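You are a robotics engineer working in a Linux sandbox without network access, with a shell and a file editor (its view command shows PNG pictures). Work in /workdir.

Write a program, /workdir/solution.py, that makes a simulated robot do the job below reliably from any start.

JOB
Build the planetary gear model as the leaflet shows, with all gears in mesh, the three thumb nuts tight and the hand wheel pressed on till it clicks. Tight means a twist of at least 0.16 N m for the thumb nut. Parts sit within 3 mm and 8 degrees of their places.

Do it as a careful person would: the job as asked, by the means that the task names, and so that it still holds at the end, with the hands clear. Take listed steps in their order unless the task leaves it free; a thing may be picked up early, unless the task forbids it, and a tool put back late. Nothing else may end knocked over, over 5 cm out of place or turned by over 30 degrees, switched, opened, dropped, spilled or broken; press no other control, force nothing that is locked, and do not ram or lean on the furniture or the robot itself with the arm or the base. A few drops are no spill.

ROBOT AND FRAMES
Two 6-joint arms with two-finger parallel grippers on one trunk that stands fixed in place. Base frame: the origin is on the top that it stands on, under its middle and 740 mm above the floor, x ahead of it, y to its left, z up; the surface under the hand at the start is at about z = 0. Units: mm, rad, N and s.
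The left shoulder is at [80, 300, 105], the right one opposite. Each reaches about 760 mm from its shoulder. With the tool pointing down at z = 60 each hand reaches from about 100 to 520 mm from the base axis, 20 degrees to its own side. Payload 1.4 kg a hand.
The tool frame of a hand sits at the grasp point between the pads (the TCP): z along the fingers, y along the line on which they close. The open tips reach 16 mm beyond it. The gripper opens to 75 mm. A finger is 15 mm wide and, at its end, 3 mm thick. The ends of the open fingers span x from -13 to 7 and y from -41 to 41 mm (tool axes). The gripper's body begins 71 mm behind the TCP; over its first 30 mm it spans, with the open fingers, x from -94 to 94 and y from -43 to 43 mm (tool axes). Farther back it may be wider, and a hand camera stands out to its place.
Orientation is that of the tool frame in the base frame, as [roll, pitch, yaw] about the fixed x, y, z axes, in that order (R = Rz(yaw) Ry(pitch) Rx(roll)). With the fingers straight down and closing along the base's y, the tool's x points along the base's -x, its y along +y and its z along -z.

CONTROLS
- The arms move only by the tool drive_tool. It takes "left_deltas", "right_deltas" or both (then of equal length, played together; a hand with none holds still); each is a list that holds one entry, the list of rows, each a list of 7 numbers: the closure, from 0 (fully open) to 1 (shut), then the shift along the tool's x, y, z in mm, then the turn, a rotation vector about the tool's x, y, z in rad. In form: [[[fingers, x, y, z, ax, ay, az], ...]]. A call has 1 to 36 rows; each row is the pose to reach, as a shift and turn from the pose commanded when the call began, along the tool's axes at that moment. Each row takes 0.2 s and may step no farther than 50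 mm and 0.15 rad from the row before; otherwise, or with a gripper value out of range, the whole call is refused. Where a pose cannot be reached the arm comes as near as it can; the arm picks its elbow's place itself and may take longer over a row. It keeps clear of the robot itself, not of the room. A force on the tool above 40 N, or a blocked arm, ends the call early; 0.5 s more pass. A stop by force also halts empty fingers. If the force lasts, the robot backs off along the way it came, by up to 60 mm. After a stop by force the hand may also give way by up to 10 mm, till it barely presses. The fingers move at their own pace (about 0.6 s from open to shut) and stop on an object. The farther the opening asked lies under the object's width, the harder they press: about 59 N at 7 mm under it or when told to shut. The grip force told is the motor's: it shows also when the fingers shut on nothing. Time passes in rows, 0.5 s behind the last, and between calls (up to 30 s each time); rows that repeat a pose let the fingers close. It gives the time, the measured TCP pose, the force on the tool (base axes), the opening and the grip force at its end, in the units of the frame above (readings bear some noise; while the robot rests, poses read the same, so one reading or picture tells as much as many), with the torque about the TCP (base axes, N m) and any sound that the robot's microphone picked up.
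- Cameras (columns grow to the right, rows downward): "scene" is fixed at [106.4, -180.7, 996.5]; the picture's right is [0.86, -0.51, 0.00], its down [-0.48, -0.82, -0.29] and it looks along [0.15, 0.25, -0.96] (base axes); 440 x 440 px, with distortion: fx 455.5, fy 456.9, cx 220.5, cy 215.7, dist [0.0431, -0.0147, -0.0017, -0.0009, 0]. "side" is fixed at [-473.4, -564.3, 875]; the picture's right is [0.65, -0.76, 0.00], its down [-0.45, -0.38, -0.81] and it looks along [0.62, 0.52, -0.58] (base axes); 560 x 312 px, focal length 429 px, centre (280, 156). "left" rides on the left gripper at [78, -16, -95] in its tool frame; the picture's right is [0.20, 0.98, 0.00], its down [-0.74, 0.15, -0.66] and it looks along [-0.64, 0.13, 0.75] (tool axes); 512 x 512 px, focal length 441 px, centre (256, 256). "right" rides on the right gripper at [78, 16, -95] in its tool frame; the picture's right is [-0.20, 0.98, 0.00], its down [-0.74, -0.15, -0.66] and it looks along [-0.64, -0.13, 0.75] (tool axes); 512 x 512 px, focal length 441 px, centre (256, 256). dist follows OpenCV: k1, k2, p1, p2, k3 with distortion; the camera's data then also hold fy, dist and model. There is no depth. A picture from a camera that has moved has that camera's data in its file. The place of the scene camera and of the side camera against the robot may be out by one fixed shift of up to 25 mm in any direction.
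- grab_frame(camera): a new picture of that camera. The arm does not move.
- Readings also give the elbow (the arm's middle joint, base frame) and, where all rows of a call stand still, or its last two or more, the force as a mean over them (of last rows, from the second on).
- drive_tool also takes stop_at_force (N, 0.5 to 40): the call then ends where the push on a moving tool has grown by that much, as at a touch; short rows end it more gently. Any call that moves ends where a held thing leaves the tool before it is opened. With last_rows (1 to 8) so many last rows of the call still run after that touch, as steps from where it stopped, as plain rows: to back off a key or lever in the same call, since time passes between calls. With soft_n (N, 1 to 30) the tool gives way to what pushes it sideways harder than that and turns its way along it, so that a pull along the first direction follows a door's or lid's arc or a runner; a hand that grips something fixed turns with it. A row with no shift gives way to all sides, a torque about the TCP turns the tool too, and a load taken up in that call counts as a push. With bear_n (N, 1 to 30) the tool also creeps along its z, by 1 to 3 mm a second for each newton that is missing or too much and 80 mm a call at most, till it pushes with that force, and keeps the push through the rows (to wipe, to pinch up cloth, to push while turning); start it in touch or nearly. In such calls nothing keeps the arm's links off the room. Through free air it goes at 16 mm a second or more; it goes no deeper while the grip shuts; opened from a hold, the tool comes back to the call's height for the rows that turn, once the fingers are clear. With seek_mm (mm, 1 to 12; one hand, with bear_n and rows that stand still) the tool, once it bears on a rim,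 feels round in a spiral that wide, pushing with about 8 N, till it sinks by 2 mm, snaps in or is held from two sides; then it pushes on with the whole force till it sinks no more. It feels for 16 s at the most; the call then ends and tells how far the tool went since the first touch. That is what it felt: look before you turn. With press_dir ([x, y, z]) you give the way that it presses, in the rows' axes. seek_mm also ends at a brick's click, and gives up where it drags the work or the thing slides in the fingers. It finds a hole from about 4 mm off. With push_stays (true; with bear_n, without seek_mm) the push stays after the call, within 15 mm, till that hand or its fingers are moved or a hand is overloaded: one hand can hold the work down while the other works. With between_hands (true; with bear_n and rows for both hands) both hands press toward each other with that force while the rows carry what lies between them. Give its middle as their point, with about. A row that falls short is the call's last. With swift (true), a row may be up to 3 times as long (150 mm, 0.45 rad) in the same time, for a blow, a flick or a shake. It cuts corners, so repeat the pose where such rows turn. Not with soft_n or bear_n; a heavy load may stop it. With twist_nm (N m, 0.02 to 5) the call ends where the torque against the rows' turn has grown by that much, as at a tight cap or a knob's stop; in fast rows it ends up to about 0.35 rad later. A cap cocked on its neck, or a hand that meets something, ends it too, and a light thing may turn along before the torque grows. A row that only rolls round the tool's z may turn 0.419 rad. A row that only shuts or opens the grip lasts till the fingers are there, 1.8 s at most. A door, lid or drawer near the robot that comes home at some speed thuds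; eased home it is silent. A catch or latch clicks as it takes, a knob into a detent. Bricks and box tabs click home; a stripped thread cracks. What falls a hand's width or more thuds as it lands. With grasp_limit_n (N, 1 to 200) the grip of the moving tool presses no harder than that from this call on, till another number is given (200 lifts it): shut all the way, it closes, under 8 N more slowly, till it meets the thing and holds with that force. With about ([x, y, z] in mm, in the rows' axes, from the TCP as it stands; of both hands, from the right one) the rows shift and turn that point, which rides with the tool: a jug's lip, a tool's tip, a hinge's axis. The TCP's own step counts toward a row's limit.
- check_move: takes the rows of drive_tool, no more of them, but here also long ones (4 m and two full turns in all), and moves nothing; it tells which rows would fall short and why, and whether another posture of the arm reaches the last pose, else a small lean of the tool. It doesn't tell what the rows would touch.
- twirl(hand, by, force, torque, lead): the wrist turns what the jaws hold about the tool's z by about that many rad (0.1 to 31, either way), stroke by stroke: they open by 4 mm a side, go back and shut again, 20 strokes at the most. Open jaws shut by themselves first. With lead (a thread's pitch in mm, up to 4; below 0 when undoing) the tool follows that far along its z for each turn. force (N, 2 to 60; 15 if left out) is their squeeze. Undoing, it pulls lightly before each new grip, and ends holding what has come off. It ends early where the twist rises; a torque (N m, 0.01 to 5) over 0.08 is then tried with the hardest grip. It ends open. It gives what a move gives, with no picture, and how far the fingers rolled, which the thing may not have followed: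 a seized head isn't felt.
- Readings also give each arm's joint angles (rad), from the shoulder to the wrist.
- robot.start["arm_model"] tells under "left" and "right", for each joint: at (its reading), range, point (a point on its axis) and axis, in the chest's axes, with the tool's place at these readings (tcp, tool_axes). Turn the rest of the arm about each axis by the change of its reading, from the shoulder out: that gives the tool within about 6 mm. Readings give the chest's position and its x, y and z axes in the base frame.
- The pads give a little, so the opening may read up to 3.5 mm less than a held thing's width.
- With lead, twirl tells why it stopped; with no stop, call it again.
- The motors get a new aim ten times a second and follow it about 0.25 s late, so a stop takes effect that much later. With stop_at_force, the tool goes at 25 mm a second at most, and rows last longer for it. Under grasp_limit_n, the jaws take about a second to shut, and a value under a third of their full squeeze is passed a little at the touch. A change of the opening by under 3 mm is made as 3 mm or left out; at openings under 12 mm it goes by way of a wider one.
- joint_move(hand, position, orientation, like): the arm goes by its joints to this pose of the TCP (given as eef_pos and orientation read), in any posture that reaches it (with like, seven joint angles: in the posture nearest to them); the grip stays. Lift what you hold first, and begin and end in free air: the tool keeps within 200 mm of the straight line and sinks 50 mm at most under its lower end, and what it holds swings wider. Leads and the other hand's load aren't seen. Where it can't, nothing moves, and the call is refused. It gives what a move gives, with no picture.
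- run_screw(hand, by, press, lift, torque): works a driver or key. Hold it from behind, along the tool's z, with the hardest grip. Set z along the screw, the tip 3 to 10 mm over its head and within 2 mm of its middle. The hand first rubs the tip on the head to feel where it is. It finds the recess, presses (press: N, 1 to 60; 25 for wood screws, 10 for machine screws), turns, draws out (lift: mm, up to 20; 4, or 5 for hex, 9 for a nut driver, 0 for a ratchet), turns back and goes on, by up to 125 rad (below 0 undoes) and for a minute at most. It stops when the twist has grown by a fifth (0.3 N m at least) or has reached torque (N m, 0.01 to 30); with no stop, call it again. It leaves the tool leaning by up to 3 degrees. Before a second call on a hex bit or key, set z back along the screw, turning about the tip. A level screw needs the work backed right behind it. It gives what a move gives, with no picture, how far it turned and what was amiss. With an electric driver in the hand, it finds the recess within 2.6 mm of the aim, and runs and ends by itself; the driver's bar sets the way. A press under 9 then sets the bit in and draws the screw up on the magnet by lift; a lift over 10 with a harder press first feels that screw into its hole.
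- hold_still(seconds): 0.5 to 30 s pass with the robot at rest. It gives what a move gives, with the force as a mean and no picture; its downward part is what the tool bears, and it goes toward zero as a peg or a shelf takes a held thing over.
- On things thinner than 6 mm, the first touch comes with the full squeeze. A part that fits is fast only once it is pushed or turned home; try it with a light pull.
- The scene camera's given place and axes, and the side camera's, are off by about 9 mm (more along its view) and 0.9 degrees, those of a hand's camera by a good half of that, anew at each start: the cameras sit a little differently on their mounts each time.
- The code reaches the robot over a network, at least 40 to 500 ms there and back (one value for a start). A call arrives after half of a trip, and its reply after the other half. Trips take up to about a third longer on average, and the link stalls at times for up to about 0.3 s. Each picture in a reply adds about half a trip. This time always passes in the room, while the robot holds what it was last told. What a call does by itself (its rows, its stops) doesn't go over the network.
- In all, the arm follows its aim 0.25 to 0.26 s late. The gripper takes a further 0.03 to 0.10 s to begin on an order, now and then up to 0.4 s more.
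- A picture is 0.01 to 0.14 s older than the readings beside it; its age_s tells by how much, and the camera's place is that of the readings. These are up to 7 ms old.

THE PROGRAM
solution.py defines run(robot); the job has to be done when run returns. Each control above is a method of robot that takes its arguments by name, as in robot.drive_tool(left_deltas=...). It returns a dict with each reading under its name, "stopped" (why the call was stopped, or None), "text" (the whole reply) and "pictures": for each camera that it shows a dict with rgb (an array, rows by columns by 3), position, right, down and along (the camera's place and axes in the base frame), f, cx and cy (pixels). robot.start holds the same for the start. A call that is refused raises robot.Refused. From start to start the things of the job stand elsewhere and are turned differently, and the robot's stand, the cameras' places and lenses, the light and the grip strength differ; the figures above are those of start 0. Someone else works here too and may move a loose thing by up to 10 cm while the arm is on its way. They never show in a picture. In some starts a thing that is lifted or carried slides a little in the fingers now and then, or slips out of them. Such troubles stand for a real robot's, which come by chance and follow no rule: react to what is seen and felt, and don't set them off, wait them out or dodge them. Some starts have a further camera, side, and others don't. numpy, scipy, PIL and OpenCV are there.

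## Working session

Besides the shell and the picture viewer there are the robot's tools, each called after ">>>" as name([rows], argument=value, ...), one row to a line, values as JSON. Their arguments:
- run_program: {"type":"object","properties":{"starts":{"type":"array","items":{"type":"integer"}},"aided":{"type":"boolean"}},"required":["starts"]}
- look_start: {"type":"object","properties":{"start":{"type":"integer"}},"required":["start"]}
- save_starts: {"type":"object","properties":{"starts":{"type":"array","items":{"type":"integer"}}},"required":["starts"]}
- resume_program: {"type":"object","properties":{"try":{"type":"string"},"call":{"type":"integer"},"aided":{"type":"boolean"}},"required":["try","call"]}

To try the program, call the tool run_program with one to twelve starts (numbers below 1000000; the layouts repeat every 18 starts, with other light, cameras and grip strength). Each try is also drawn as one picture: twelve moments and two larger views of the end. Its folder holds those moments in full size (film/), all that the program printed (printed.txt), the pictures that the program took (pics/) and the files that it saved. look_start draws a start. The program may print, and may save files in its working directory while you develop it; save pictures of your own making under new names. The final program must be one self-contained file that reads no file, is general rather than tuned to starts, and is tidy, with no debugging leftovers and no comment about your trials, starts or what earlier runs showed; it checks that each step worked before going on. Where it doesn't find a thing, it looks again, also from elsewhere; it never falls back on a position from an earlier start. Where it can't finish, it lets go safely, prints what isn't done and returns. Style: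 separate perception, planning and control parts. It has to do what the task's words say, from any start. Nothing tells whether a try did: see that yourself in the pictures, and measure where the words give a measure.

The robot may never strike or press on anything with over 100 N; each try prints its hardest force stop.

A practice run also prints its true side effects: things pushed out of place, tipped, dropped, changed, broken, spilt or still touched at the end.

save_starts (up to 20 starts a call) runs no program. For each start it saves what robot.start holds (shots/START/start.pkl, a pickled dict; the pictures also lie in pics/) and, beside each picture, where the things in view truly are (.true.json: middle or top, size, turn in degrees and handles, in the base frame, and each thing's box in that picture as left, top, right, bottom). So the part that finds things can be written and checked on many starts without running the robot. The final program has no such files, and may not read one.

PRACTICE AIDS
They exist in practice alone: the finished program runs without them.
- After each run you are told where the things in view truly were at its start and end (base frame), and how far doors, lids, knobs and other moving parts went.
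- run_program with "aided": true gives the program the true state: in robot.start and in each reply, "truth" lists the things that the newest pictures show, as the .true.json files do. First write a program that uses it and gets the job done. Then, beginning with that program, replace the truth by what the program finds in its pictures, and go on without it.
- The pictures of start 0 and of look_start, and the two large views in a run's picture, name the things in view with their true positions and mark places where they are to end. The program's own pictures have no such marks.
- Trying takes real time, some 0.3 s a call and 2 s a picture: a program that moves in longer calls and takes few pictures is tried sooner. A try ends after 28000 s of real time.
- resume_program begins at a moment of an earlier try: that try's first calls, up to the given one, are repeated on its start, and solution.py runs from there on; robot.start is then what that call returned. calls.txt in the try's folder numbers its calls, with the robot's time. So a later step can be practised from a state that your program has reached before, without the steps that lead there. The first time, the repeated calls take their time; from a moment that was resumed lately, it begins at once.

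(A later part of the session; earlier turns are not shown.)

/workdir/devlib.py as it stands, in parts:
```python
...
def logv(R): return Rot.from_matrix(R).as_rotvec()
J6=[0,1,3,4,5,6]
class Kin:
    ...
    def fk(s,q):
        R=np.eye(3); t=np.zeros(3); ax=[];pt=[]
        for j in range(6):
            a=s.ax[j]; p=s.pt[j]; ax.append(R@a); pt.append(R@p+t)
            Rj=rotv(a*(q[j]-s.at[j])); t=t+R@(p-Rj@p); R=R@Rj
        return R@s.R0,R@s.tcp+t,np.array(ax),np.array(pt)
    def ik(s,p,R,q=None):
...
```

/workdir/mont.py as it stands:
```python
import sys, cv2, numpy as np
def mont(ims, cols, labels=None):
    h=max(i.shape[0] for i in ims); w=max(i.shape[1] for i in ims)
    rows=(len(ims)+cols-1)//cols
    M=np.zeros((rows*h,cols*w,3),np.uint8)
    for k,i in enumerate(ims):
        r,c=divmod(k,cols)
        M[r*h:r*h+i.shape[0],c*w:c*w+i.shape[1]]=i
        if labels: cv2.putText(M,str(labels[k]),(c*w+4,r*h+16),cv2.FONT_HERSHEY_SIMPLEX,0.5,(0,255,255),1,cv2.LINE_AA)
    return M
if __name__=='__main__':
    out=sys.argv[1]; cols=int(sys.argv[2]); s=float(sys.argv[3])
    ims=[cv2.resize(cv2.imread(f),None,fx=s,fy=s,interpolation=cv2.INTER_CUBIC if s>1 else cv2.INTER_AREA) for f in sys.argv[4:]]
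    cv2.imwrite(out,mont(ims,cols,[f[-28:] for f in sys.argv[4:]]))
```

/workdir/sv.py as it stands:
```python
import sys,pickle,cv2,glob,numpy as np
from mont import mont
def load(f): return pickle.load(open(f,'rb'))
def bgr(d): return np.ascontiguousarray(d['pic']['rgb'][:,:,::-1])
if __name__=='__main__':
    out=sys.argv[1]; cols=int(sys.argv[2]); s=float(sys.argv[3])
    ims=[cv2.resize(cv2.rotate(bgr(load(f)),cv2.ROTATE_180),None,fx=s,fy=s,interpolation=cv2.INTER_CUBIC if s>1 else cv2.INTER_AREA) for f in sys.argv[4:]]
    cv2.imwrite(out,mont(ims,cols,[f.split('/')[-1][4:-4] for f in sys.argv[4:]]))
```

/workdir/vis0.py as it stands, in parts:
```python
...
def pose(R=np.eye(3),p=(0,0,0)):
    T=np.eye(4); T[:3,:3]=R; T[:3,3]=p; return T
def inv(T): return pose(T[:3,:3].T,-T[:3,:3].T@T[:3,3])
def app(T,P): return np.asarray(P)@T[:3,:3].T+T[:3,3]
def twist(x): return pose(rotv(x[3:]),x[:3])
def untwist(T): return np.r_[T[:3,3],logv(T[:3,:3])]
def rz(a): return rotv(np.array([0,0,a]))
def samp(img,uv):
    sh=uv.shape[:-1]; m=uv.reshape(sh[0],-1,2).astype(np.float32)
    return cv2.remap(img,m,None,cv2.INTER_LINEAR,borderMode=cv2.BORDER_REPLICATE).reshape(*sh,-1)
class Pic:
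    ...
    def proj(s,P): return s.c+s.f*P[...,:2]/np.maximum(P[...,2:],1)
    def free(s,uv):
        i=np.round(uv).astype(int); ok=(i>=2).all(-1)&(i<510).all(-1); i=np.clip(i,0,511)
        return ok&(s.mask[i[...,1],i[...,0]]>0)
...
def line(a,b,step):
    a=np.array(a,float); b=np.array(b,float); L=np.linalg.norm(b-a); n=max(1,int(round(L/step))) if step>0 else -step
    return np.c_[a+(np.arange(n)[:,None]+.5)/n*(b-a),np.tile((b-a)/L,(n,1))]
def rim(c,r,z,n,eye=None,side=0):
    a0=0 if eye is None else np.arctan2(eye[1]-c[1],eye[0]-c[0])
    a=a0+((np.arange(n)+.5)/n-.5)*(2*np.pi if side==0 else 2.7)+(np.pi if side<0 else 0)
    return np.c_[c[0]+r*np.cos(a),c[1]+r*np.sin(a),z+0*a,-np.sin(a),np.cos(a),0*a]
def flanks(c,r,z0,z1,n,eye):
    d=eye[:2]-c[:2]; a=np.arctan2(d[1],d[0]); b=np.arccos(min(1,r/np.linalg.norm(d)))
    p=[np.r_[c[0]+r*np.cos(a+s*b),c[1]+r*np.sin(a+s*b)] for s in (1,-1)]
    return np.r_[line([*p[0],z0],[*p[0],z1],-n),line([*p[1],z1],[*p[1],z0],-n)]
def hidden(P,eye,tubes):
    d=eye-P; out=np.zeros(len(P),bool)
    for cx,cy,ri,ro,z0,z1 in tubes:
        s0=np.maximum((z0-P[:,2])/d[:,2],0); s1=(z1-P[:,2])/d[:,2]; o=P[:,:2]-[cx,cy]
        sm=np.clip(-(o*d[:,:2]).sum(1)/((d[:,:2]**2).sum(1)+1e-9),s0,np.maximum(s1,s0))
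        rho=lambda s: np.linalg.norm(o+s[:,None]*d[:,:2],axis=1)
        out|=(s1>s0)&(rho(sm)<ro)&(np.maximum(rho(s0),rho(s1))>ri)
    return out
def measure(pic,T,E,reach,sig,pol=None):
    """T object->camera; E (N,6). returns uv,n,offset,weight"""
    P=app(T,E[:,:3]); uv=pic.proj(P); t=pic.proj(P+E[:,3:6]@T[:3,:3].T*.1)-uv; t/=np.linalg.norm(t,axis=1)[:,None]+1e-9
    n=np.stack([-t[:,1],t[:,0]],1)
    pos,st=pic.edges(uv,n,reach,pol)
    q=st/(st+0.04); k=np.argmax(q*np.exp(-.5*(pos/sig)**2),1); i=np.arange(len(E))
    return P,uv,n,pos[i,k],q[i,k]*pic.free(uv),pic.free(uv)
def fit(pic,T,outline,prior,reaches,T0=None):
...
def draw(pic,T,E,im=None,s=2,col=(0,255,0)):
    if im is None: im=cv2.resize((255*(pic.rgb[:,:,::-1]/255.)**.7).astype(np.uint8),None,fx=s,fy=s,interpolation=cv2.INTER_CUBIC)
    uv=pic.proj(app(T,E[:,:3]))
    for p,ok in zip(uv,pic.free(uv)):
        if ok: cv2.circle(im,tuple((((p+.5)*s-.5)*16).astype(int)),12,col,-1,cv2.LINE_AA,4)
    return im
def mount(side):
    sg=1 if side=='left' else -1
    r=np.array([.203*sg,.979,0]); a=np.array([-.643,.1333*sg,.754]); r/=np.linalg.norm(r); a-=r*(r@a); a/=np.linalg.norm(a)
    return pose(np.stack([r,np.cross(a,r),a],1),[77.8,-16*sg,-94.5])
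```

View /workdir/view/a.png

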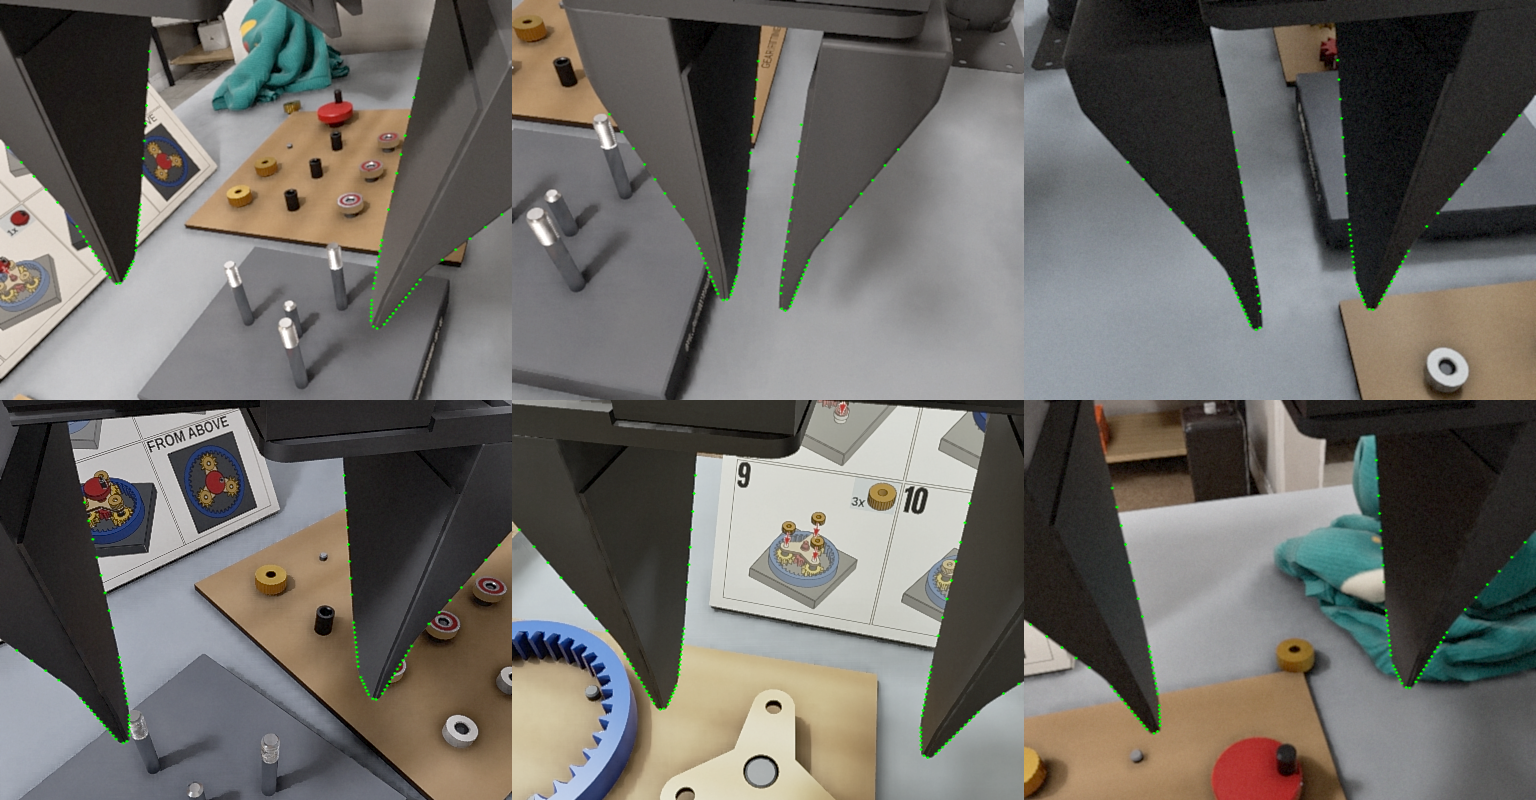

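```bash
cd /workdir; cat > base0.py <<'E'
from vis0 import *
from sv import load
from mont import mont
import sys
FV,FX=pickle.load(open('fing.pkl','rb'))
def setmask(pic,M,w):
    m=np.zeros((512,512),np.uint8); T=inv(M)
    for i,s in enumerate((1,-1)):
        P=FV[i]*[1,s,1]+[0,s*w/2,0]; top=np.array([[6,0,-70],[6,26,-70],[-70,0,-60],[-70,20,-60]])*[1,s,1]+[0,s*w/2,0]
        for Q in (P[[1,2,3,4,5]],np.r_[P[[0,1,5,6,7]],top,[[6,s*w/2,-12]]]):
            cv2.fillConvexPoly(m,cv2.convexHull(pic.proj(app(T,Q)).astype(np.int32)),1)
    cv2.fillConvexPoly(m,cv2.convexHull(pic.proj(app(T,[[x,y,z] for x in(8,-60) for y in(-60,60) for z in(-64,-85)])).astype(np.int32)),1)
    pic.mask=1-cv2.dilate(m,np.ones((7,7),np.uint8))
GEO=dict(half=75.,pr=36.3,r=4.,h=52.,tip=14.,rt=3.,hc=29.,rc=2.2,cone=2.5,ch=1.5,r2=4.,rcp=4.)
def posts(g=GEO): return g['pr']*np.array([[np.cos(a),np.sin(a),0] for a in np.radians([0,120,240])])
def bedges(eye,g=GEO,part='all',keep=None):
    h=g['half']; C=[[h,h,0],[-h,h,0],[-h,-h,0],[h,-h,0]]
    E=[line(C[i],C[(i+1)%4],-24) for i in range(4)]
    if part=='all':
        for c in posts(g):
            z=g['h']-g['tip']
            E+=[flanks(c,g['r'],2,z-1,7,eye),flanks(c,g['r2'],z+1,g['h']-g['ch']-.5,4,eye),rim(c,g['r2'],z,6,eye,1),rim(c,g['rt'],g['h'],10,eye),rim(c,g['r'],0,4,eye,1)]
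        c=np.zeros(3); z=g['hc']-g['cone']
        E+=[flanks(c,g['rcp'],2,z-1,6,eye),rim(c,g['rcp'],z,6,eye,1),rim(c,g['rc'],g['hc'],8,eye),rim(c,g['rcp'],0,4,eye,1)]
    E=np.vstack(E)
    if keep is None: keep=~hidden(E[:,:3],eye,[(*c[:2],-1,2.5,0,50) for c in posts(g)])
    return (E[keep],keep) if part=='all' and g is not GEO else E[keep]
def find_base(pic,C,box,n=4):
    s=2.; xs=np.arange(box[0]-120,box[1]+120,s); ys=np.arange(box[2]-120,box[3]+120,s); X,Y=np.meshgrid(xs,ys,indexing='ij')
    def rect(img,z):
        P=app(inv(C),np.stack([X,Y,z+0*X],-1)); uv=pic.proj(P); return samp(img,uv),pic.free(uv)&(P[...,2]>20)
    L=np.log(pic.img.max(2)+12); lum,ok=rect(cv2.GaussianBlur(L,(0,0),1.5),24); lum=lum[...,0]
    ok=cv2.erode(ok.astype(np.uint8),np.ones((3,3)))>0
    gx=cv2.Sobel(lum,-1,0,1,scale=1/4)*ok; gy=cv2.Sobel(lum,-1,1,0,scale=1/4)*ok
    G=np.log(pic.img.min(2)+12); top=cv2.morphologyEx(G,cv2.MORPH_TOPHAT,cv2.getStructuringElement(2,(31,31)))
    top=cv2.GaussianBlur(np.minimum(top,.8),(0,0),3)
    tips=[]
    for z in (69,52):
        a,o=rect(top,z); tips.append(cv2.GaussianBlur(cv2.dilate(a[...,0]*o,np.ones((3,3))),(0,0),1))
    m=60; W=(len(xs)-2*m,len(ys)-2*m)
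    sh=lambda A,d: A[m+int(round(d[0]/s)):,m+int(round(d[1]/s)):][:W[0],:W[1]]
    side={}
    for a in range(0,360,6):
        nn=np.array([np.cos(np.radians(a)),np.sin(np.radians(a))]); t=np.array([-nn[1],nn[0]])
        r=np.clip(gx*nn[0]+gy*nn[1]-np.abs(gx*t[0]+gy*t[1]),0,.25).astype(np.float32)*4
        r=cv2.GaussianBlur(cv2.dilate(r,np.ones((5,5))),(0,0),1.5); side[a]=sum(sh(r,nn*76+t*u) for u in np.linspace(-60,60,7))/7
    S=np.array([sum(side[(a+k*90)%360] for k in range(4))*.5+sum(sh(tips[0],p) for p in posts()@rz(np.radians(a)).T)+sh(tips[1],(0,0)) for a in range(0,360,6)])
    out=[]
    for k in range(n):
        a,i,j=np.unravel_index(S.argmax(),S.shape); out.append((S.max(),pose(rz(np.radians(a*6)),[xs[i+m],ys[j+m],24])))
        for da in range(-2,3): S[(a+da)%60,max(0,i-5):i+6,max(0,j-5):j+6]=0
    return out
PR=np.diag([1/15**2]*3+[1/.08**2]*3)
def locate(pic,C,box):
    best=None
    for sc,B in find_base(pic,C,box):
        T=inv(C)@B
        T1=fit(pic,T,lambda e:bedges(e),PR,(16,12,8,6,4,3,2),T)
        if best is None or T1[2]>best[2]: best=T1
    return best
if __name__=='__main__':
    O=[]
    for f in sorted(glob.glob('runs/003*/snap*base.pkl')+glob.glob('runs/004*/snap*.pkl')):
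        d=load(f); st=int(f.split('start')[1].split('/')[0]); s=d['side']; pic=Pic(d['pic']); M=mount(s)@twist(FX[(st,s)])
        setmask(pic,M,75); C=pic.T0@twist(FX[(st,s)])
        T,H,sc,n=locate(pic,C,(200,400,-130,280)); tr=d['truth'][0]
        B=C@T; O.append(dict(f=f,st=st,side=s,T=T,H=H,sc=sc,n=n,C0=pic.T0,read=d['read'],truth=tr,M=M))
        print(f[5:],s,'%.2f'%sc,n,B[:3,3]-tr['centre'],np.degrees(logv(rz(np.radians(tr['yaw']+90)).T@B[:3,:3])))
    pickle.dump(O,open('obs.pkl','wb'))
E
time python3 base0.py > o.txt; wc -l o.txt; awk 'NR%6==0' o.txt; awk '$3<0.45' o.txt | wc -l
```

```text
272 o.txt
003_start5/snap006_base.pkl left 0.45 168 [  5.45  21.19 -11.48] [ 2.76  3.18 -1.1 ]
004_start13/snap002_cal.pkl left 0.13 178 [ 49.5  103.69 -14.46] [  -0.86    4.86 -117.87]
004_start13/snap008_cal.pkl left 0.49 227 [  1.89 -15.    -6.09] [-3.14 -1.88  0.47]
004_start13/snap014_cal.pkl left 0.50 192 [  2.39 -16.77 -10.69] [-3.33 -2.29  0.57]
004_start13/snap020_cal.pkl left 0.51 213 [  1.53 -17.16  -5.34] [-3.33 -2.18  0.21]
004_start13/snap026_cal.pkl left 0.10 251 [  81.35 -127.57   -9.47] [   2.63    2.09 -109.22]
004_start13/snap032_cal.pkl right 0.43 209 [-5.96 22.6  -6.92] [ 5.64 -0.51 -2.1 ]
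004_start13/snap038_cal.pkl right 0.50 228 [-5.52 22.25 -4.4 ] [ 5.23 -0.01 -2.61]
004_start13/snap044_cal.pkl right 0.55 215 [ 2.28 20.78 -1.65] [ 4.59 -1.06 -2.62]
004_start13/snap050_cal.pkl right 0.48 229 [-2.33 25.22  3.66] [ 5.07 -0.36 -1.96]
004_start13/snap056_cal.pkl right 0.53 208 [-1.89 23.03 -5.94] [ 4.88 -1.06 -2.31]
004_start2/snap006_cal.pkl left 0.60 226 [ -0.52  -8.11 -11.41] [-1.45 -0.51  0.91]
004_start2/snap012_cal.pkl left 0.49 250 [  4.06  -4.04 -10.02] [-1.08 -0.57  1.17]
004_start2/snap018_cal.pkl left 0.56 247 [ 5.4  -7.32 -8.16] [-1.51 -0.83  1.4 ]
004_start2/snap024_cal.pkl left 0.52 231 [  3.2   -5.31 -10.35] [-1.   -0.69  1.34]
004_start2/snap030_cal.pkl right 0.56 207 [-7.26 25.96 -3.76] [ 5.67 -1.09  2.55]
004_start3/snap006_cal.pkl left 0.54 238 [  0.27 -13.03  -6.22] [-4.14  0.32  4.17]
004_start3/snap012_cal.pkl left 0.50 230 [ 0.46 -9.61 -7.23] [-3.45  0.41  4.49]
004_start3/snap018_cal.pkl left 0.53 218 [  3.35 -10.51  -6.26] [-3.47  0.3   4.47]
004_start3/snap024_cal.pkl left 0.51 250 [ 3.42 -6.84 -5.65] [-2.77  0.78  4.19]
004_start3/snap030_cal.pkl right 0.58 207 [ -0.88   5.02 -14.01] [ 0.35 -2.11  2.42]
004_start3/snap036_cal.pkl right 0.51 192 [  1.02   7.   -11.73] [-0.19 -1.7   2.37]
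004_start3/snap042_cal.pkl right 0.60 224 [ -0.62   4.54 -15.73] [ 0.36 -2.35  2.28]
004_start3/snap048_cal.pkl right 0.51 229 [  3.14   8.36 -11.55] [-0.11 -1.75  2.31]
004_start3/snap054_cal.pkl right 0.56 239 [  2.27  11.64 -12.04] [ 0.47 -1.99  2.33]
004_start5/snap004_cal.pkl left 0.49 226 [ -3.95  22.35 -19.57] [ 3.49  3.93 -0.27]
004_start5/snap010_cal.pkl left 0.39 183 [ -1.58  23.79 -17.72] [-0.4   3.09 -0.26]
004_start5/snap016_cal.pkl left 0.17 207 [ 65.72  22.97 -14.73] [-3.6  -1.42 78.25]
004_start5/snap022_cal.pkl left 0.13 234 [  27.77 -113.41   -9.01] [ -0.96  -3.2  124.48]
004_start5/snap028_cal.pkl left 0.40 219 [ -5.83  18.86 -20.13] [ 0.26  3.69 -0.54]
004_start5/snap034_cal.pkl right 0.54 184 [ 2.35 12.31 -5.75] [ 2.57 -1.8  -1.26]
004_start5/snap040_cal.pkl right 0.54 199 [  0.81   7.54 -12.62] [ 0.8  -1.54 -1.08]
004_start5/snap046_cal.pkl right 0.53 215 [ 1.36 13.47 -7.99] [ 2.66 -1.83 -1.25]
004_start5/snap052_cal.pkl right 0.53 226 [-1.24 11.68 -8.14] [ 2.02 -0.93 -1.28]
004_start7/snap002_cal.pkl left 0.55 250 [ 5.38 -5.31 -7.79] [-0.74 -1.68 -0.71]
004_start7/snap008_cal.pkl left 0.52 211 [  1.55  -7.04 -11.04] [-1.01 -1.07 -1.48]
004_start7/snap014_cal.pkl left 0.51 230 [ 4.57 -3.99 -7.14] [-0.65 -1.42 -0.56]
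004_start7/snap020_cal.pkl left 0.14 240 [ 84.13  45.72 -15.66] [ -0.34   2.8  115.05]
004_start7/snap026_cal.pkl left 0.52 226 [ 0.57 -8.09 -7.34] [-0.99 -0.98 -0.93]
004_start8/snap004_cal.pkl left 0.56 229 [ -8.    10.41 -18.73] [-0.14  3.86  3.98]
004_start8/snap010_cal.pkl right 0.51 236 [  1.81   1.85 -11.36] [-0.17 -0.73  2.08]
004_start8/snap016_cal.pkl right 0.62 211 [ -0.42   1.32 -14.4 ] [-0.12 -1.16  2.38]
004_start8/snap022_cal.pkl right 0.64 241 [  3.32   4.19 -14.02] [-0.05 -0.87  1.99]
004_start8/snap028_cal.pkl right 0.16 249 [ 27.44 207.73 -17.3 ] [ -2.26   1.18 -30.31]
004_start8/snap034_cal.pkl right 0.61 228 [  2.36   3.82 -13.78] [ 0.14 -1.26  2.04]
52
real	1m6.465s
user	1m5.542s
sys	0m0.528s
```

```bash
cd /workdir; python3 - <<'E'
from base0 import *
O=pickle.load(open('obs.pkl','rb'))
bad=[o for o in O if o['sc']<0.3]; print(len(bad),[round(o['sc'],2) for o in O if .3<=o['sc']<.45])
ims=[]
for o in bad[::3][:10]:
    pic=Pic(load(o['f'])['pic']); setmask(pic,o['M'],75)
    ims.append(cv2.resize(draw(pic,o['T'],bedges(inv(o['T'])[:3,3]),s=1)[::-1,::-1],None,fx=.62,fy=.62,interpolation=cv2.INTER_AREA))
cv2.imwrite('view/a.png',mont(ims,5))
E
cat > geo0.py <<'E'
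from base0 import *
O=[o for o in pickle.load(open('obs.pkl','rb')) if o['sc']>.4][::2]
for o in O: o['pic']=Pic(load(o['f'])['pic']); setmask(o['pic'],o['M'],75)
g=dict(GEO); ks=[k for k in g if k!='half']
for reach in (3,2,2,1.5,1.5):
    HH=np.zeros((len(ks),)*2); bb=np.zeros(len(ks)); sc=[]; back=[]
    for o in O:
        pic=o['pic']; T=o['T']; eye=inv(T)[:3,3]; E,keep=bedges(eye,g)
        P,uv,n,off,q,vis=measure(pic,T,E,reach,reach*.7)
        gg=pic.f/P[:,2:]*np.c_[n,-(n*P[:,:2]).sum(1)/P[:,2]]@T[:3,:3]; J=np.c_[gg,np.cross(E[:,:3],gg)]
        K=np.stack([((bedges(eye,{**g,k:g[k]+.01},keep=keep)[0]-E)[:,:3]*gg).sum(1)/.01 for k in ks],1)
        w=q/(1+(off/.8)**2)**2; Hi=np.linalg.inv(J.T@(J*w[:,None])); A=K.T@(J*w[:,None])
        HH+=K.T@(K*w[:,None])-A@Hi@A.T; bb+=K.T@(w*off)-A@Hi@J.T@(w*off); back.append((Hi,A,J.T@(w*off))); sc.append(np.median(np.abs(off[q>.3])))
    d=np.linalg.solve(HH,bb)
    for k,x in zip(ks,d): g[k]+=x
    for o,(Hi,A,b) in zip(O,back): o['T']=o['T']@twist(Hi@(b-A.T@d)); o['T']=fit(o['pic'],o['T'],lambda e:bedges(e,g)[0],PR,(2,))[0]
    print({k:round(float(v),2) for k,v in g.items()},np.mean(sc))
E
python3 geo0.py
```

```text
28 [np.float64(0.43), np.float64(0.44), np.float64(0.43), np.float64(0.39), np.float64(0.41), np.float64(0.37), np.float64(0.4), np.float64(0.38), np.float64(0.37), np.float64(0.36), np.float64(0.44), np.float64(0.43), np.float64(0.44), np.float64(0.45), np.float64(0.31), np.float64(0.37), np.float64(0.42), np.float64(0.4), np.float64(0.39), np.float64(0.34), np.float64(0.45), np.float64(0.34), np.float64(0.41), np.float64(0.39), np.float64(0.4), np.float64(0.39)]
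{'half': 75.0, 'pr': 36.32, 'r': 3.9, 'h': 51.92, 'tip': 14.33, 'rt': 3.03, 'hc': 28.8, 'rc': 2.28, 'cone': 2.08, 'ch': 82136546358.31, 'r2': 4.03, 'rcp': 3.87} 0.36660209144422756Traceback (most recent call last):
  File "/workdir/geo0.py", line 14, in <module>
    d=np.linalg.solve(HH,bb)
    r = gufunc(a, b, signature=signature)
    raise LinAlgError("Singular matrix")
numpy.linalg.LinAlgError: Singular matrix
```

View /workdir/view/a.png

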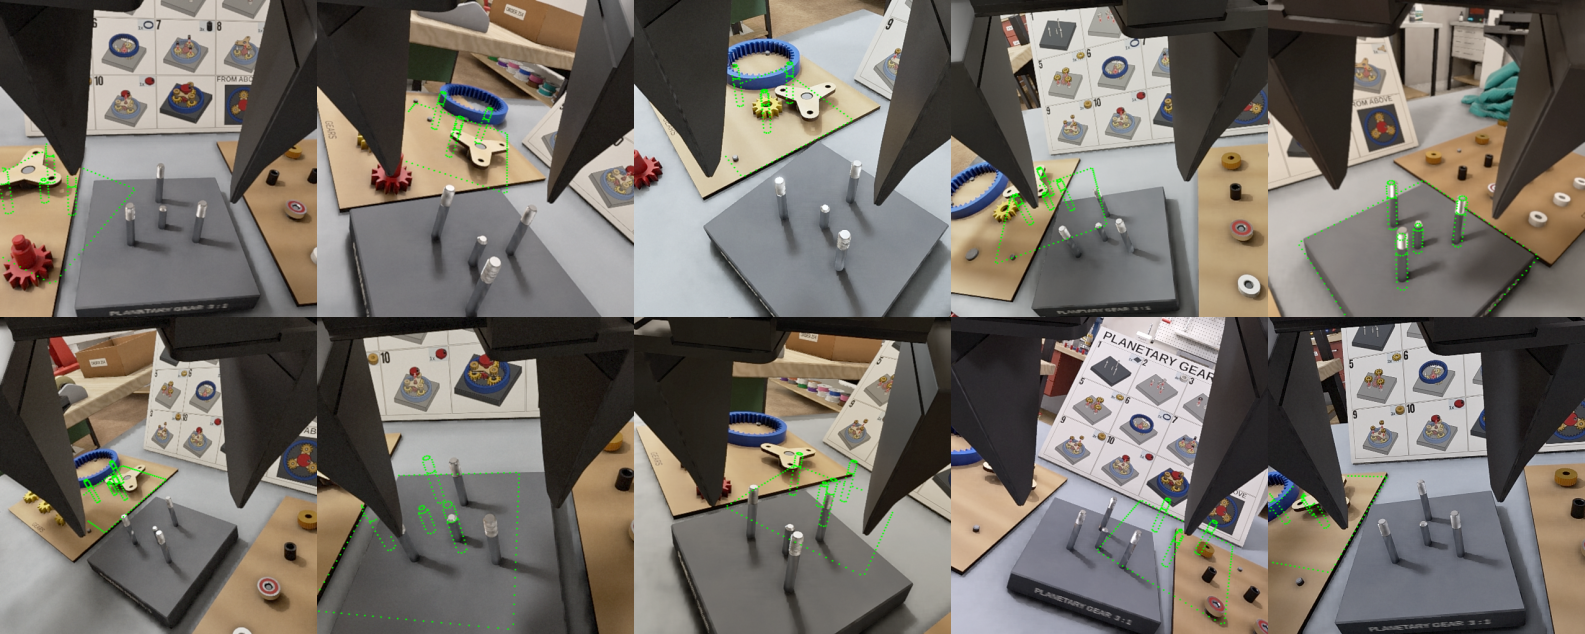

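```bash
cd /workdir; sed -i "s/if k!='half'/if k not in('half','ch')/; s/for reach in (3,2,2,1.5,1.5)/for reach in (3,2,2,2,1.5,1.5,1.5)/" geo0.py; cat >> geo0.py <<'E'
ims=[]
for o in O[3::20][:6]:
    im=draw(o['pic'],o['T'],bedges(inv(o['T'])[:3,3],g)[0],s=3); c=(o['pic'].proj(app(o['T'],[0,0,25.]))*3).astype(int); c=np.clip(c,260,1536-260)
    ims.append(im[c[1]-260:c[1]+260,c[0]-260:c[0]+260][::-1,::-1])
cv2.imwrite('view/a.png',mont(ims,3))
E
python3 geo0.py
```

```text
{'half': 75.0, 'pr': 36.32, 'r': 3.9, 'h': 51.92, 'tip': 14.33, 'rt': 3.03, 'hc': 28.8, 'rc': 2.28, 'cone': 2.08, 'ch': 1.5, 'r2': 4.03, 'rcp': 3.87} 0.36660209144422756
{'half': 75.0, 'pr': 36.34, 'r': 3.84, 'h': 51.86, 'tip': 14.55, 'rt': 3.04, 'hc': 28.68, 'rc': 2.32, 'cone': 1.95, 'ch': 1.5, 'r2': 4.04, 'rcp': 3.82} 0.30218135047073946
{'half': 75.0, 'pr': 36.36, 'r': 3.81, 'h': 51.81, 'tip': 14.66, 'rt': 3.04, 'hc': 28.62, 'rc': 2.33, 'cone': 1.92, 'ch': 1.5, 'r2': 4.06, 'rcp': 3.79} 0.28051190126698733
{'half': 75.0, 'pr': 36.38, 'r': 3.8, 'h': 51.75, 'tip': 14.72, 'rt': 3.04, 'hc': 28.56, 'rc': 2.33, 'cone': 1.92, 'ch': 1.5, 'r2': 4.06, 'rcp': 3.79} 0.27102335486564705
{'half': 75.0, 'pr': 36.39, 'r': 3.79, 'h': 51.69, 'tip': 14.74, 'rt': 3.05, 'hc': 28.5, 'rc': 2.33, 'cone': 1.92, 'ch': 1.5, 'r2': 4.07, 'rcp': 3.79} 0.2603192879454502
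{'half': 75.0, 'pr': 36.41, 'r': 3.79, 'h': 51.65, 'tip': 14.75, 'rt': 3.05, 'hc': 28.46, 'rc': 2.33, 'cone': 1.92, 'ch': 1.5, 'r2': 4.07, 'rcp': 3.79} 0.2522812496622077
{'half': 75.0, 'pr': 36.43, 'r': 3.8, 'h': 51.62, 'tip': 14.75, 'rt': 3.05, 'hc': 28.42, 'rc': 2.33, 'cone': 1.92, 'ch': 1.5, 'r2': 4.08, 'rcp': 3.79} 0.2476281170893546
```

View /workdir/view/a.png

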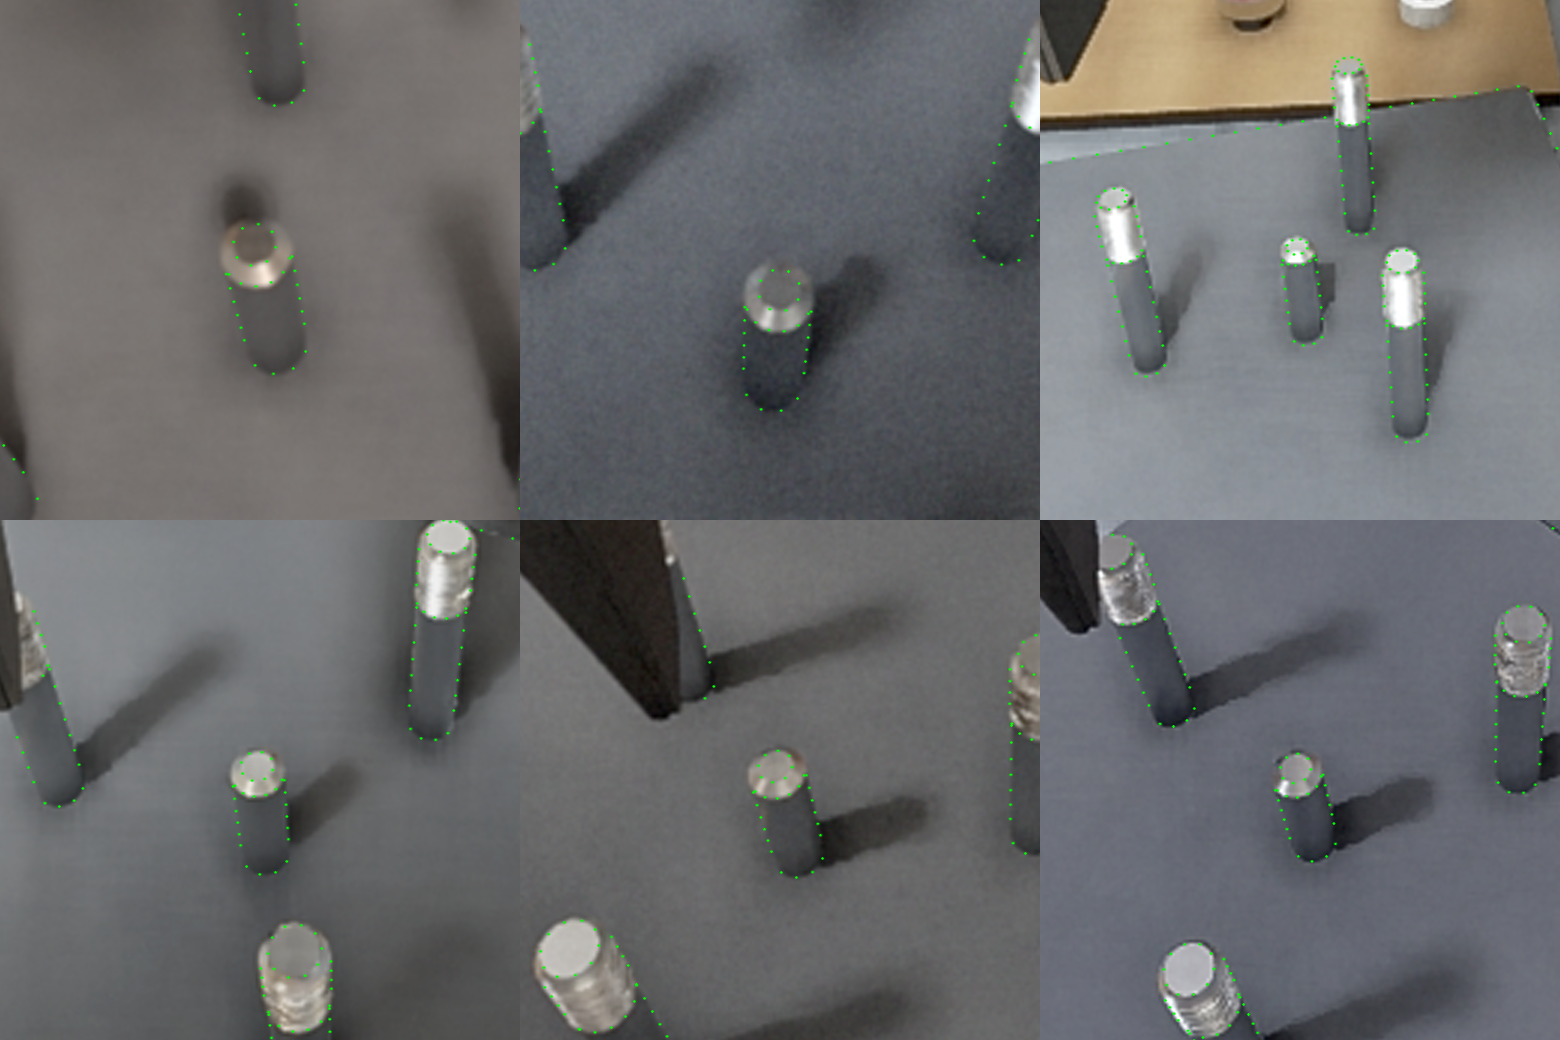

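```bash
cd /workdir; sed -i "s/^g=dict(GEO);/g={**GEO,**{'pr': 36.6, 'r': 3.8, 'h': 51.2, 'tip': 14.75, 'rt': 3.05, 'hc': 28., 'rc': 2.33, 'cone': 1.92, 'r2': 4.08, 'rcp': 3.79}};/; s/for reach in (3,2,2,2,1.5,1.5,1.5)/for reach in [3,2,2,2]+[1.5]*16/" geo0.py; python3 geo0.py | awk 'NR%4==0'; python3 - <<'E'
import sys; sys.path.insert(0,'/workdir')
import cv2,glob,pickle,numpy as np
from mont import mont
from sv import *
g=lambda f: (255*(cv2.rotate(bgr(load(f)),cv2.ROTATE_180)/255.)**0.6).astype(np.uint8)
def z(im,b,s): return cv2.resize(im[b[1]:b[3],b[0]:b[2]],None,fx=s,fy=s,interpolation=cv2.INTER_CUBIC)
cv2.imwrite('view/a.png',mont([z(g('runs/003_start5/snap003_base.pkl'),(0,400,100,500),5),z(g('runs/005_start13/snap002_f53.pkl'),(170,130,270,230),5),z(g('runs/005_start13/snap016_sun.pkl'),(260,220,360,320),5)],3))
E
```

```text
{'half': 75.0, 'pr': 36.42, 'r': 3.8, 'h': 51.66, 'tip': 14.75, 'rt': 3.05, 'hc': 28.46, 'rc': 2.34, 'cone': 1.92, 'ch': 1.5, 'r2': 4.08, 'rcp': 3.79} 0.2651687027120941
{'half': 75.0, 'pr': 36.44, 'r': 3.8, 'h': 51.64, 'tip': 14.77, 'rt': 3.05, 'hc': 28.42, 'rc': 2.34, 'cone': 1.92, 'ch': 1.5, 'r2': 4.08, 'rcp': 3.79} 0.2425075746436475
{'half': 75.0, 'pr': 36.46, 'r': 3.81, 'h': 51.62, 'tip': 14.77, 'rt': 3.05, 'hc': 28.39, 'rc': 2.34, 'cone': 1.91, 'ch': 1.5, 'r2': 4.08, 'rcp': 3.8} 0.23647616886895564
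{'half': 75.0, 'pr': 36.46, 'r': 3.81, 'h': 51.62, 'tip': 14.77, 'rt': 3.05, 'hc': 28.38, 'rc': 2.34, 'cone': 1.91, 'ch': 1.5, 'r2': 4.08, 'rcp': 3.8} 0.2350145054550401
{'half': 75.0, 'pr': 36.47, 'r': 3.81, 'h': 51.62, 'tip': 14.77, 'rt': 3.05, 'hc': 28.38, 'rc': 2.34, 'cone': 1.9, 'ch': 1.5, 'r2': 4.08, 'rcp': 3.8} 0.23475401965814438
```

View /workdir/view/a.png

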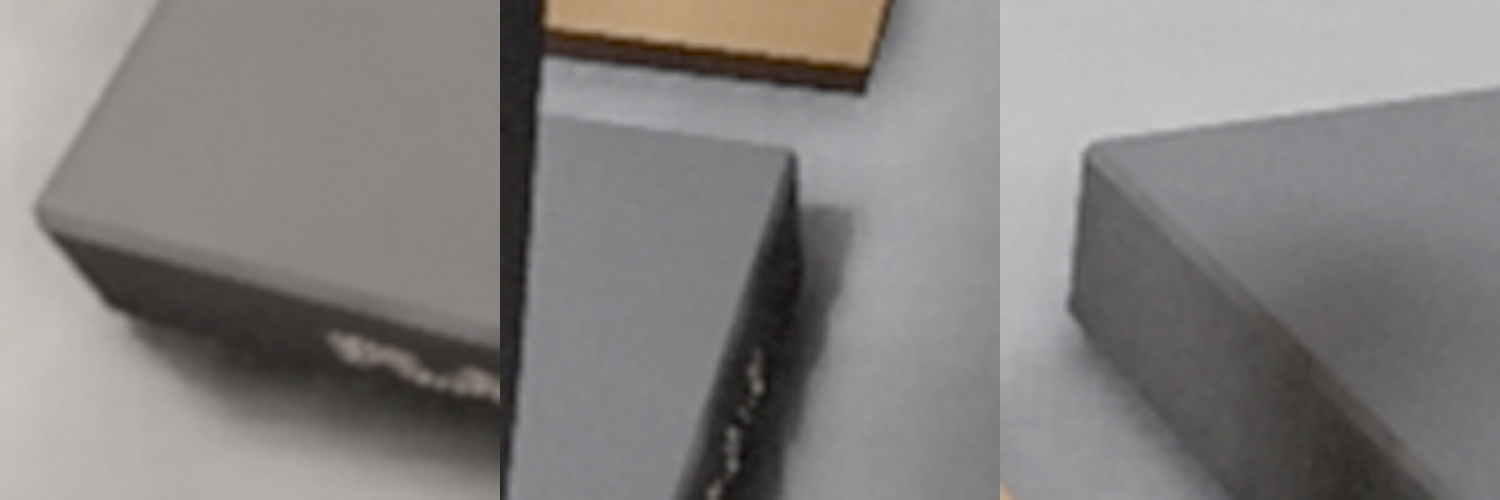

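```bash
cd /workdir; python3 - <<'E'
s=open('base0.py').read()
s=s.replace("""    h=g['half']; C=[[h,h,0],[-h,h,0],[-h,-h,0],[h,-h,0]]
    E=[line(C[i],C[(i+1)%4],-24) for i in range(4)]
""","""    E=[]
    for k in range(4):
        R=rz(k*np.pi/2); e=R.T@eye; h,z=(g['half'],-g['bev']) if e[0]-75+e[2]>0 else (g['half']-g['bev'],0)
        E.append(line(R@[h,-73,z],R@[h,73,z],-24))
""")
s=s.replace("GEO=dict(half=75.,pr=36.3,r=4.,h=52.,tip=14.,rt=3.,hc=29.,rc=2.2,cone=2.5,ch=1.5,r2=4.,rcp=4.)","GEO=dict(half=75.,pr=36.4,r=3.8,h=51.,tip=14.75,rt=3.05,hc=28.,rc=2.34,cone=1.9,ch=1.5,r2=4.08,rcp=3.8,bev=1.2)")
s=s.replace("""    S=np.array([sum(""","""    col,_=rect(cv2.GaussianBlur(pic.img,(0,0),2),24); sat=1-col.min(2)/(col.max(2)+8); ref=np.percentile(lum[ok],70) if ok.any() else 0
    slate=np.where(ok,np.clip((ref-lum)*3,0,1)*np.clip((.45-sat)*8,0,1),.5).astype(np.float32)
    inside=sh(cv2.blur(slate,(55,55)),(0,0))
    S=inside*3+np.array([sum(""")
open('base0.py','w').write(s)
s=open('geo0.py').read()
import re
s=re.sub(r"g=\{\*\*GEO.*?\}\};","g=dict(GEO);",s)
open('geo0.py','w').write(s)
E
python3 geo0.py | awk 'NR%4==0'
```

```text
{'half': 75.0, 'pr': 36.31, 'r': 3.8, 'h': 51.42, 'tip': 14.72, 'rt': 3.04, 'hc': 28.26, 'rc': 2.33, 'cone': 1.89, 'ch': 1.5, 'r2': 4.06, 'rcp': 3.79, 'bev': 0.56} 0.2621271863050541
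{'half': 75.0, 'pr': 36.28, 'r': 3.79, 'h': 51.35, 'tip': 14.72, 'rt': 3.04, 'hc': 28.2, 'rc': 2.32, 'cone': 1.89, 'ch': 1.5, 'r2': 4.06, 'rcp': 3.79, 'bev': 0.61} 0.25093081797089384
{'half': 75.0, 'pr': 36.24, 'r': 3.78, 'h': 51.29, 'tip': 14.7, 'rt': 3.03, 'hc': 28.16, 'rc': 2.32, 'cone': 1.9, 'ch': 1.5, 'r2': 4.05, 'rcp': 3.78, 'bev': 0.72} 0.2465201115910525
{'half': 75.0, 'pr': 36.15, 'r': 3.77, 'h': 51.18, 'tip': 14.67, 'rt': 3.02, 'hc': 28.09, 'rc': 2.32, 'cone': 1.89, 'ch': 1.5, 'r2': 4.04, 'rcp': 3.77, 'bev': 0.97} 0.2440130604983911
{'half': 75.0, 'pr': 36.07, 'r': 3.76, 'h': 51.09, 'tip': 14.64, 'rt': 3.01, 'hc': 28.06, 'rc': 2.31, 'cone': 1.89, 'ch': 1.5, 'r2': 4.04, 'rcp': 3.76, 'bev': 1.15} 0.23047428329900513
```

```bash
cd /workdir; sed -i "s/^GEO=.*/GEO=dict(half=75.,pr=36.,r=3.75,h=51.,tip=14.6,rt=3.,hc=28.,rc=2.3,cone=1.9,ch=1.5,r2=4.03,rcp=3.75,bev=1.35)/" base0.py; python3 base0.py > o.txt; awk '$3<0.3' o.txt | wc -l; awk '{s+=$3}END{print s/NR}' o.txt
cat > err0.py <<'E'
from vis0 import *
from devlib import Kin, J6
from scipy.optimize import least_squares
import sys
O=[o for o in pickle.load(open('obs.pkl','rb')) if o['sc']>.42]
FV,FX=pickle.load(open('fing.pkl','rb'))
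def loads(K,q):
    R,p,ax,pt=K.fk(q)
    cm=[(pt[1]+pt[2])/2,(pt[2]+pt[3])/2,(pt[3]+pt[4])/2,pt[5]*.7+p*.3]; m=[1.2,1.,.5,1.]; first=[1,2,3,5]
    return np.array([sum(mm*np.cross(c-pt[j],[0,0,-9.81e-3])@ax[j] for c,mm,f in zip(cm,m,first) if f>=j) for j in range(6)])
def prep(o,K,src):
    s=o['side']; r=o['read']; q=np.array(r[s+'_joint angles'])[J6]
    if src=='eef': q=K.ik(np.array(r[s+'_eef_pos']),Rot.from_euler('xyz',r[s+'_orientation']).as_matrix(),q)
    if src=='cam': T=o['C0']@inv(mount(s)); q=K.ik(T[:3,3],T[:3,:3],q)
    return q
def run(st,side,src,use,verbose=True):
    L=[o for o in O if o['st']==st and o['side']==side]
    if len(L)<15: return
    K=Kin(pickle.load(open(f'shots/{st}/start.pkl','rb')),side)
    Q=[prep(o,K,src) for o in L]; TQ=[loads(K,q) for q in Q]; tr=L[0]['truth']
    DIR=[np.sign(Q[i]-Q[i-1]) for i in range(len(Q))]
    B0=pose(rz(np.radians(tr['yaw']+90)),[*tr['centre'][:2],25])
    blocks=dict(base=[.3,.3,.1,1e-4,1e-4,.005],off=[.05]*6,mount=[5]*3+[.02]*3,sag=[1e-6,.01,.01,.03,.05,1e-6],foot=[5]*3+[.02]*3,gain=[.02]*6,back=[.01]*6,link=[3]*4,tool=[5]*3+[.05]*3)
    if 'mount' not in use: blocks['mount']=[.3,.1,.3,.002,.002,.002]
    blocks={k:np.array(v) for k,v in blocks.items() if k in use or k in('base','mount')}
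    def split(x):
        P={};i=0
        for k,v in blocks.items(): P[k]=x[i:i+len(v)]*v; i+=len(v)
        return P
    def errs(x):
        P=split(x); out=[]; z=np.zeros(6)
        for o,q,t,d in zip(L,Q,TQ,DIR):
            qq=q+P.get('off',z)+P.get('sag',z)*t+P.get('gain',z)*(q-[0,.5,1.3,1.3,1.57,0])+P.get('back',z)*d
            R,p,ax,pt=K.fk(qq)
            if 'link' in P: l=P['link']; p=p+l[0]*(pt[2]-pt[1])/264+l[1]*(pt[3]-pt[2])/252+l[2]*ax[1]+l[3]*(pt[4]-pt[3])/80
            F=pose(p=K.pt[0]); F=F@twist(P.get('foot',z))@inv(F)
            C=F@pose(R,p)@twist(P.get('tool',z))@o['M']@twist(P['mount']); out.append(untwist(inv(o['T'])@inv(C)@B0@twist(P['base'])))
        return np.array(out)
    Wh=[np.linalg.cholesky(np.linalg.inv(np.linalg.inv(o['H'])*.5+np.diag([.2**2]*3+[.001**2]*3))).T for o in L]
    f=lambda x: np.r_[np.concatenate([W@e for W,e in zip(Wh,errs(x))]),x]
    s=least_squares(f,np.zeros(sum(map(len,blocks.values()))),loss='soft_l1',f_scale=2); e=errs(s.x); P=split(s.x)
    print(st,side,src,use,len(L),'rms',e[:,:3].std(0),np.degrees(e[:,3:].std(0)),'cost %.0f'%s.cost)
    if verbose:
        for k,v in P.items():
            if k!='base': print('    ',k,v if k=='link' else np.r_[v[:3],np.degrees(v[3:])] if k in('mount','foot','tool') else np.degrees(v))
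    return e,Q
if __name__=='__main__':
    for st,side in ((5,'left'),(13,'right')):
        for src in('q','eef','cam'): run(st,side,src,['off','sag','mount','foot','gain','link','back'],src=='cam')
        for use in(['off'],['off','sag'],['off','sag','mount'],['off','sag','foot'],['off','sag','gain'],['off','sag','back'],['off','sag','link']): run(st,side,'cam',use,len(use)<3)
E
python3 err0.py
```

```text
1
0.576912
5 left q ['off', 'sag', 'mount', 'foot', 'gain', 'link', 'back'] 29 rms [0.64 0.66 0.67] [ 0.59  0.17 36.56] cost 9208
5 left eef ['off', 'sag', 'mount', 'foot', 'gain', 'link', 'back'] 29 rms [0.57 0.67 0.61] [ 0.6   0.18 36.56] cost 9220
5 left cam ['off', 'sag', 'mount', 'foot', 'gain', 'link', 'back'] 29 rms [0.6  0.66 0.64] [ 0.59  0.18 36.56] cost 9230
     off [ 0.52  2.11  0.48 -5.86 -1.52  0.91]
     mount [-0.06  3.8  -3.03 -0.03  0.12 -0.08]
     sag [-0.   -0.09 -0.15 -0.42 -1.13 -0.  ]
     foot [-16.59   4.91  -4.18   0.61  -1.12  -0.08]
     gain [-0.25  0.94  0.37  0.39 -0.84 -0.04]
     back [-0.05 -0.06 -0.01 -0.02 -0.04 -0.09]
     link [-4.03  3.08 -0.9  -8.32]
5 left cam ['off'] 29 rms [0.89 0.75 0.79] [ 0.67  0.14 36.55] cost 9554
     off [ 0.22  0.01  0.03 -5.36 -0.57  0.73]
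     mount [-0.19 -0.02 -0.25  0.01  0.08  0.19]
5 left cam ['off', 'sag'] 29 rms [0.98 0.7  0.76] [ 0.74  0.21 36.56] cost 9513
     off [ 1.11 -2.78  3.91 -6.04 -0.57  1.34]
     mount [-0.06  0.   -0.32  0.06  0.14  0.16]
     sag [ 0.    0.15 -0.34  0.21  1.38 -0.  ]
5 left cam ['off', 'sag', 'mount'] 29 rms [0.96 0.7  0.76] [ 0.74  0.22 36.56] cost 9509
5 left cam ['off', 'sag', 'foot'] 29 rms [0.7  0.63 0.7 ] [ 0.63  0.1  36.59] cost 9284
5 left cam ['off', 'sag', 'gain'] 29 rms [0.92 0.77 0.85] [ 0.72  0.2  36.54] cost 9471
5 left cam ['off', 'sag', 'back'] 29 rms [0.98 0.68 0.76] [ 0.73  0.21 36.53] cost 9501
5 left cam ['off', 'sag', 'link'] 29 rms [0.82 0.84 0.8 ] [ 0.73  0.15 36.55] cost 9477
13 right q ['off', 'sag', 'mount', 'foot', 'gain', 'link', 'back'] 28 rms [0.62 0.49 0.56] [0.15 0.09 0.14] cost 212
13 right eef ['off', 'sag', 'mount', 'foot', 'gain', 'link', 'back'] 28 rms [0.6  0.42 0.49] [0.14 0.09 0.11] cost 167
13 right cam ['off', 'sag', 'mount', 'foot', 'gain', 'link', 'back'] 28 rms [0.58 0.46 0.49] [0.16 0.09 0.12] cost 171
     off [ 0.23  1.89  0.22  3.67  0.89 -1.88]
     mount [-0.92  0.08  0.98  0.3   0.12 -0.14]
     sag [ 0.    0.05 -0.16  0.28  1.55  0.  ]
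     foot [15.18  3.55 -1.69  0.27 -1.76  0.04]
     gain [ 0.02  0.11  0.89  0.59  0.13 -0.13]
     back [-0.09 -0.   -0.01 -0.14 -0.07 -0.07]
     link [-1.71 -1.07 -2.72 -2.12]
13 right cam ['off'] 28 rms [1.21 0.73 0.78] [0.25 0.16 0.14] cost 527
     off [-1.92  0.2   1.25  2.74  2.02 -2.89]
     mount [ 0.05  0.04 -1.41  0.15  0.13  0.08]
13 right cam ['off', 'sag'] 28 rms [1.   0.79 0.66] [0.19 0.1  0.14] cost 398
     off [-1.24  2.27 -4.29  3.61  2.02 -2.89]
     mount [-0.14 -0.06  0.1   0.15  0.03  0.07]
     sag [ 0.   -0.06  0.56  0.83  0.37  0.  ]
13 right cam ['off', 'sag', 'mount'] 28 rms [0.97 0.74 0.61] [0.2  0.1  0.14] cost 388
13 right cam ['off', 'sag', 'foot'] 28 rms [0.75 0.58 0.53] [0.19 0.11 0.16] cost 245
13 right cam ['off', 'sag', 'gain'] 28 rms [0.83 0.72 0.56] [0.19 0.12 0.2 ] cost 356
13 right cam ['off', 'sag', 'back'] 28 rms [0.91 0.61 0.63] [0.18 0.1  0.17] cost 322
13 right cam ['off', 'sag', 'link'] 28 rms [1.14 0.66 0.71] [0.17 0.1  0.14] cost 387
```

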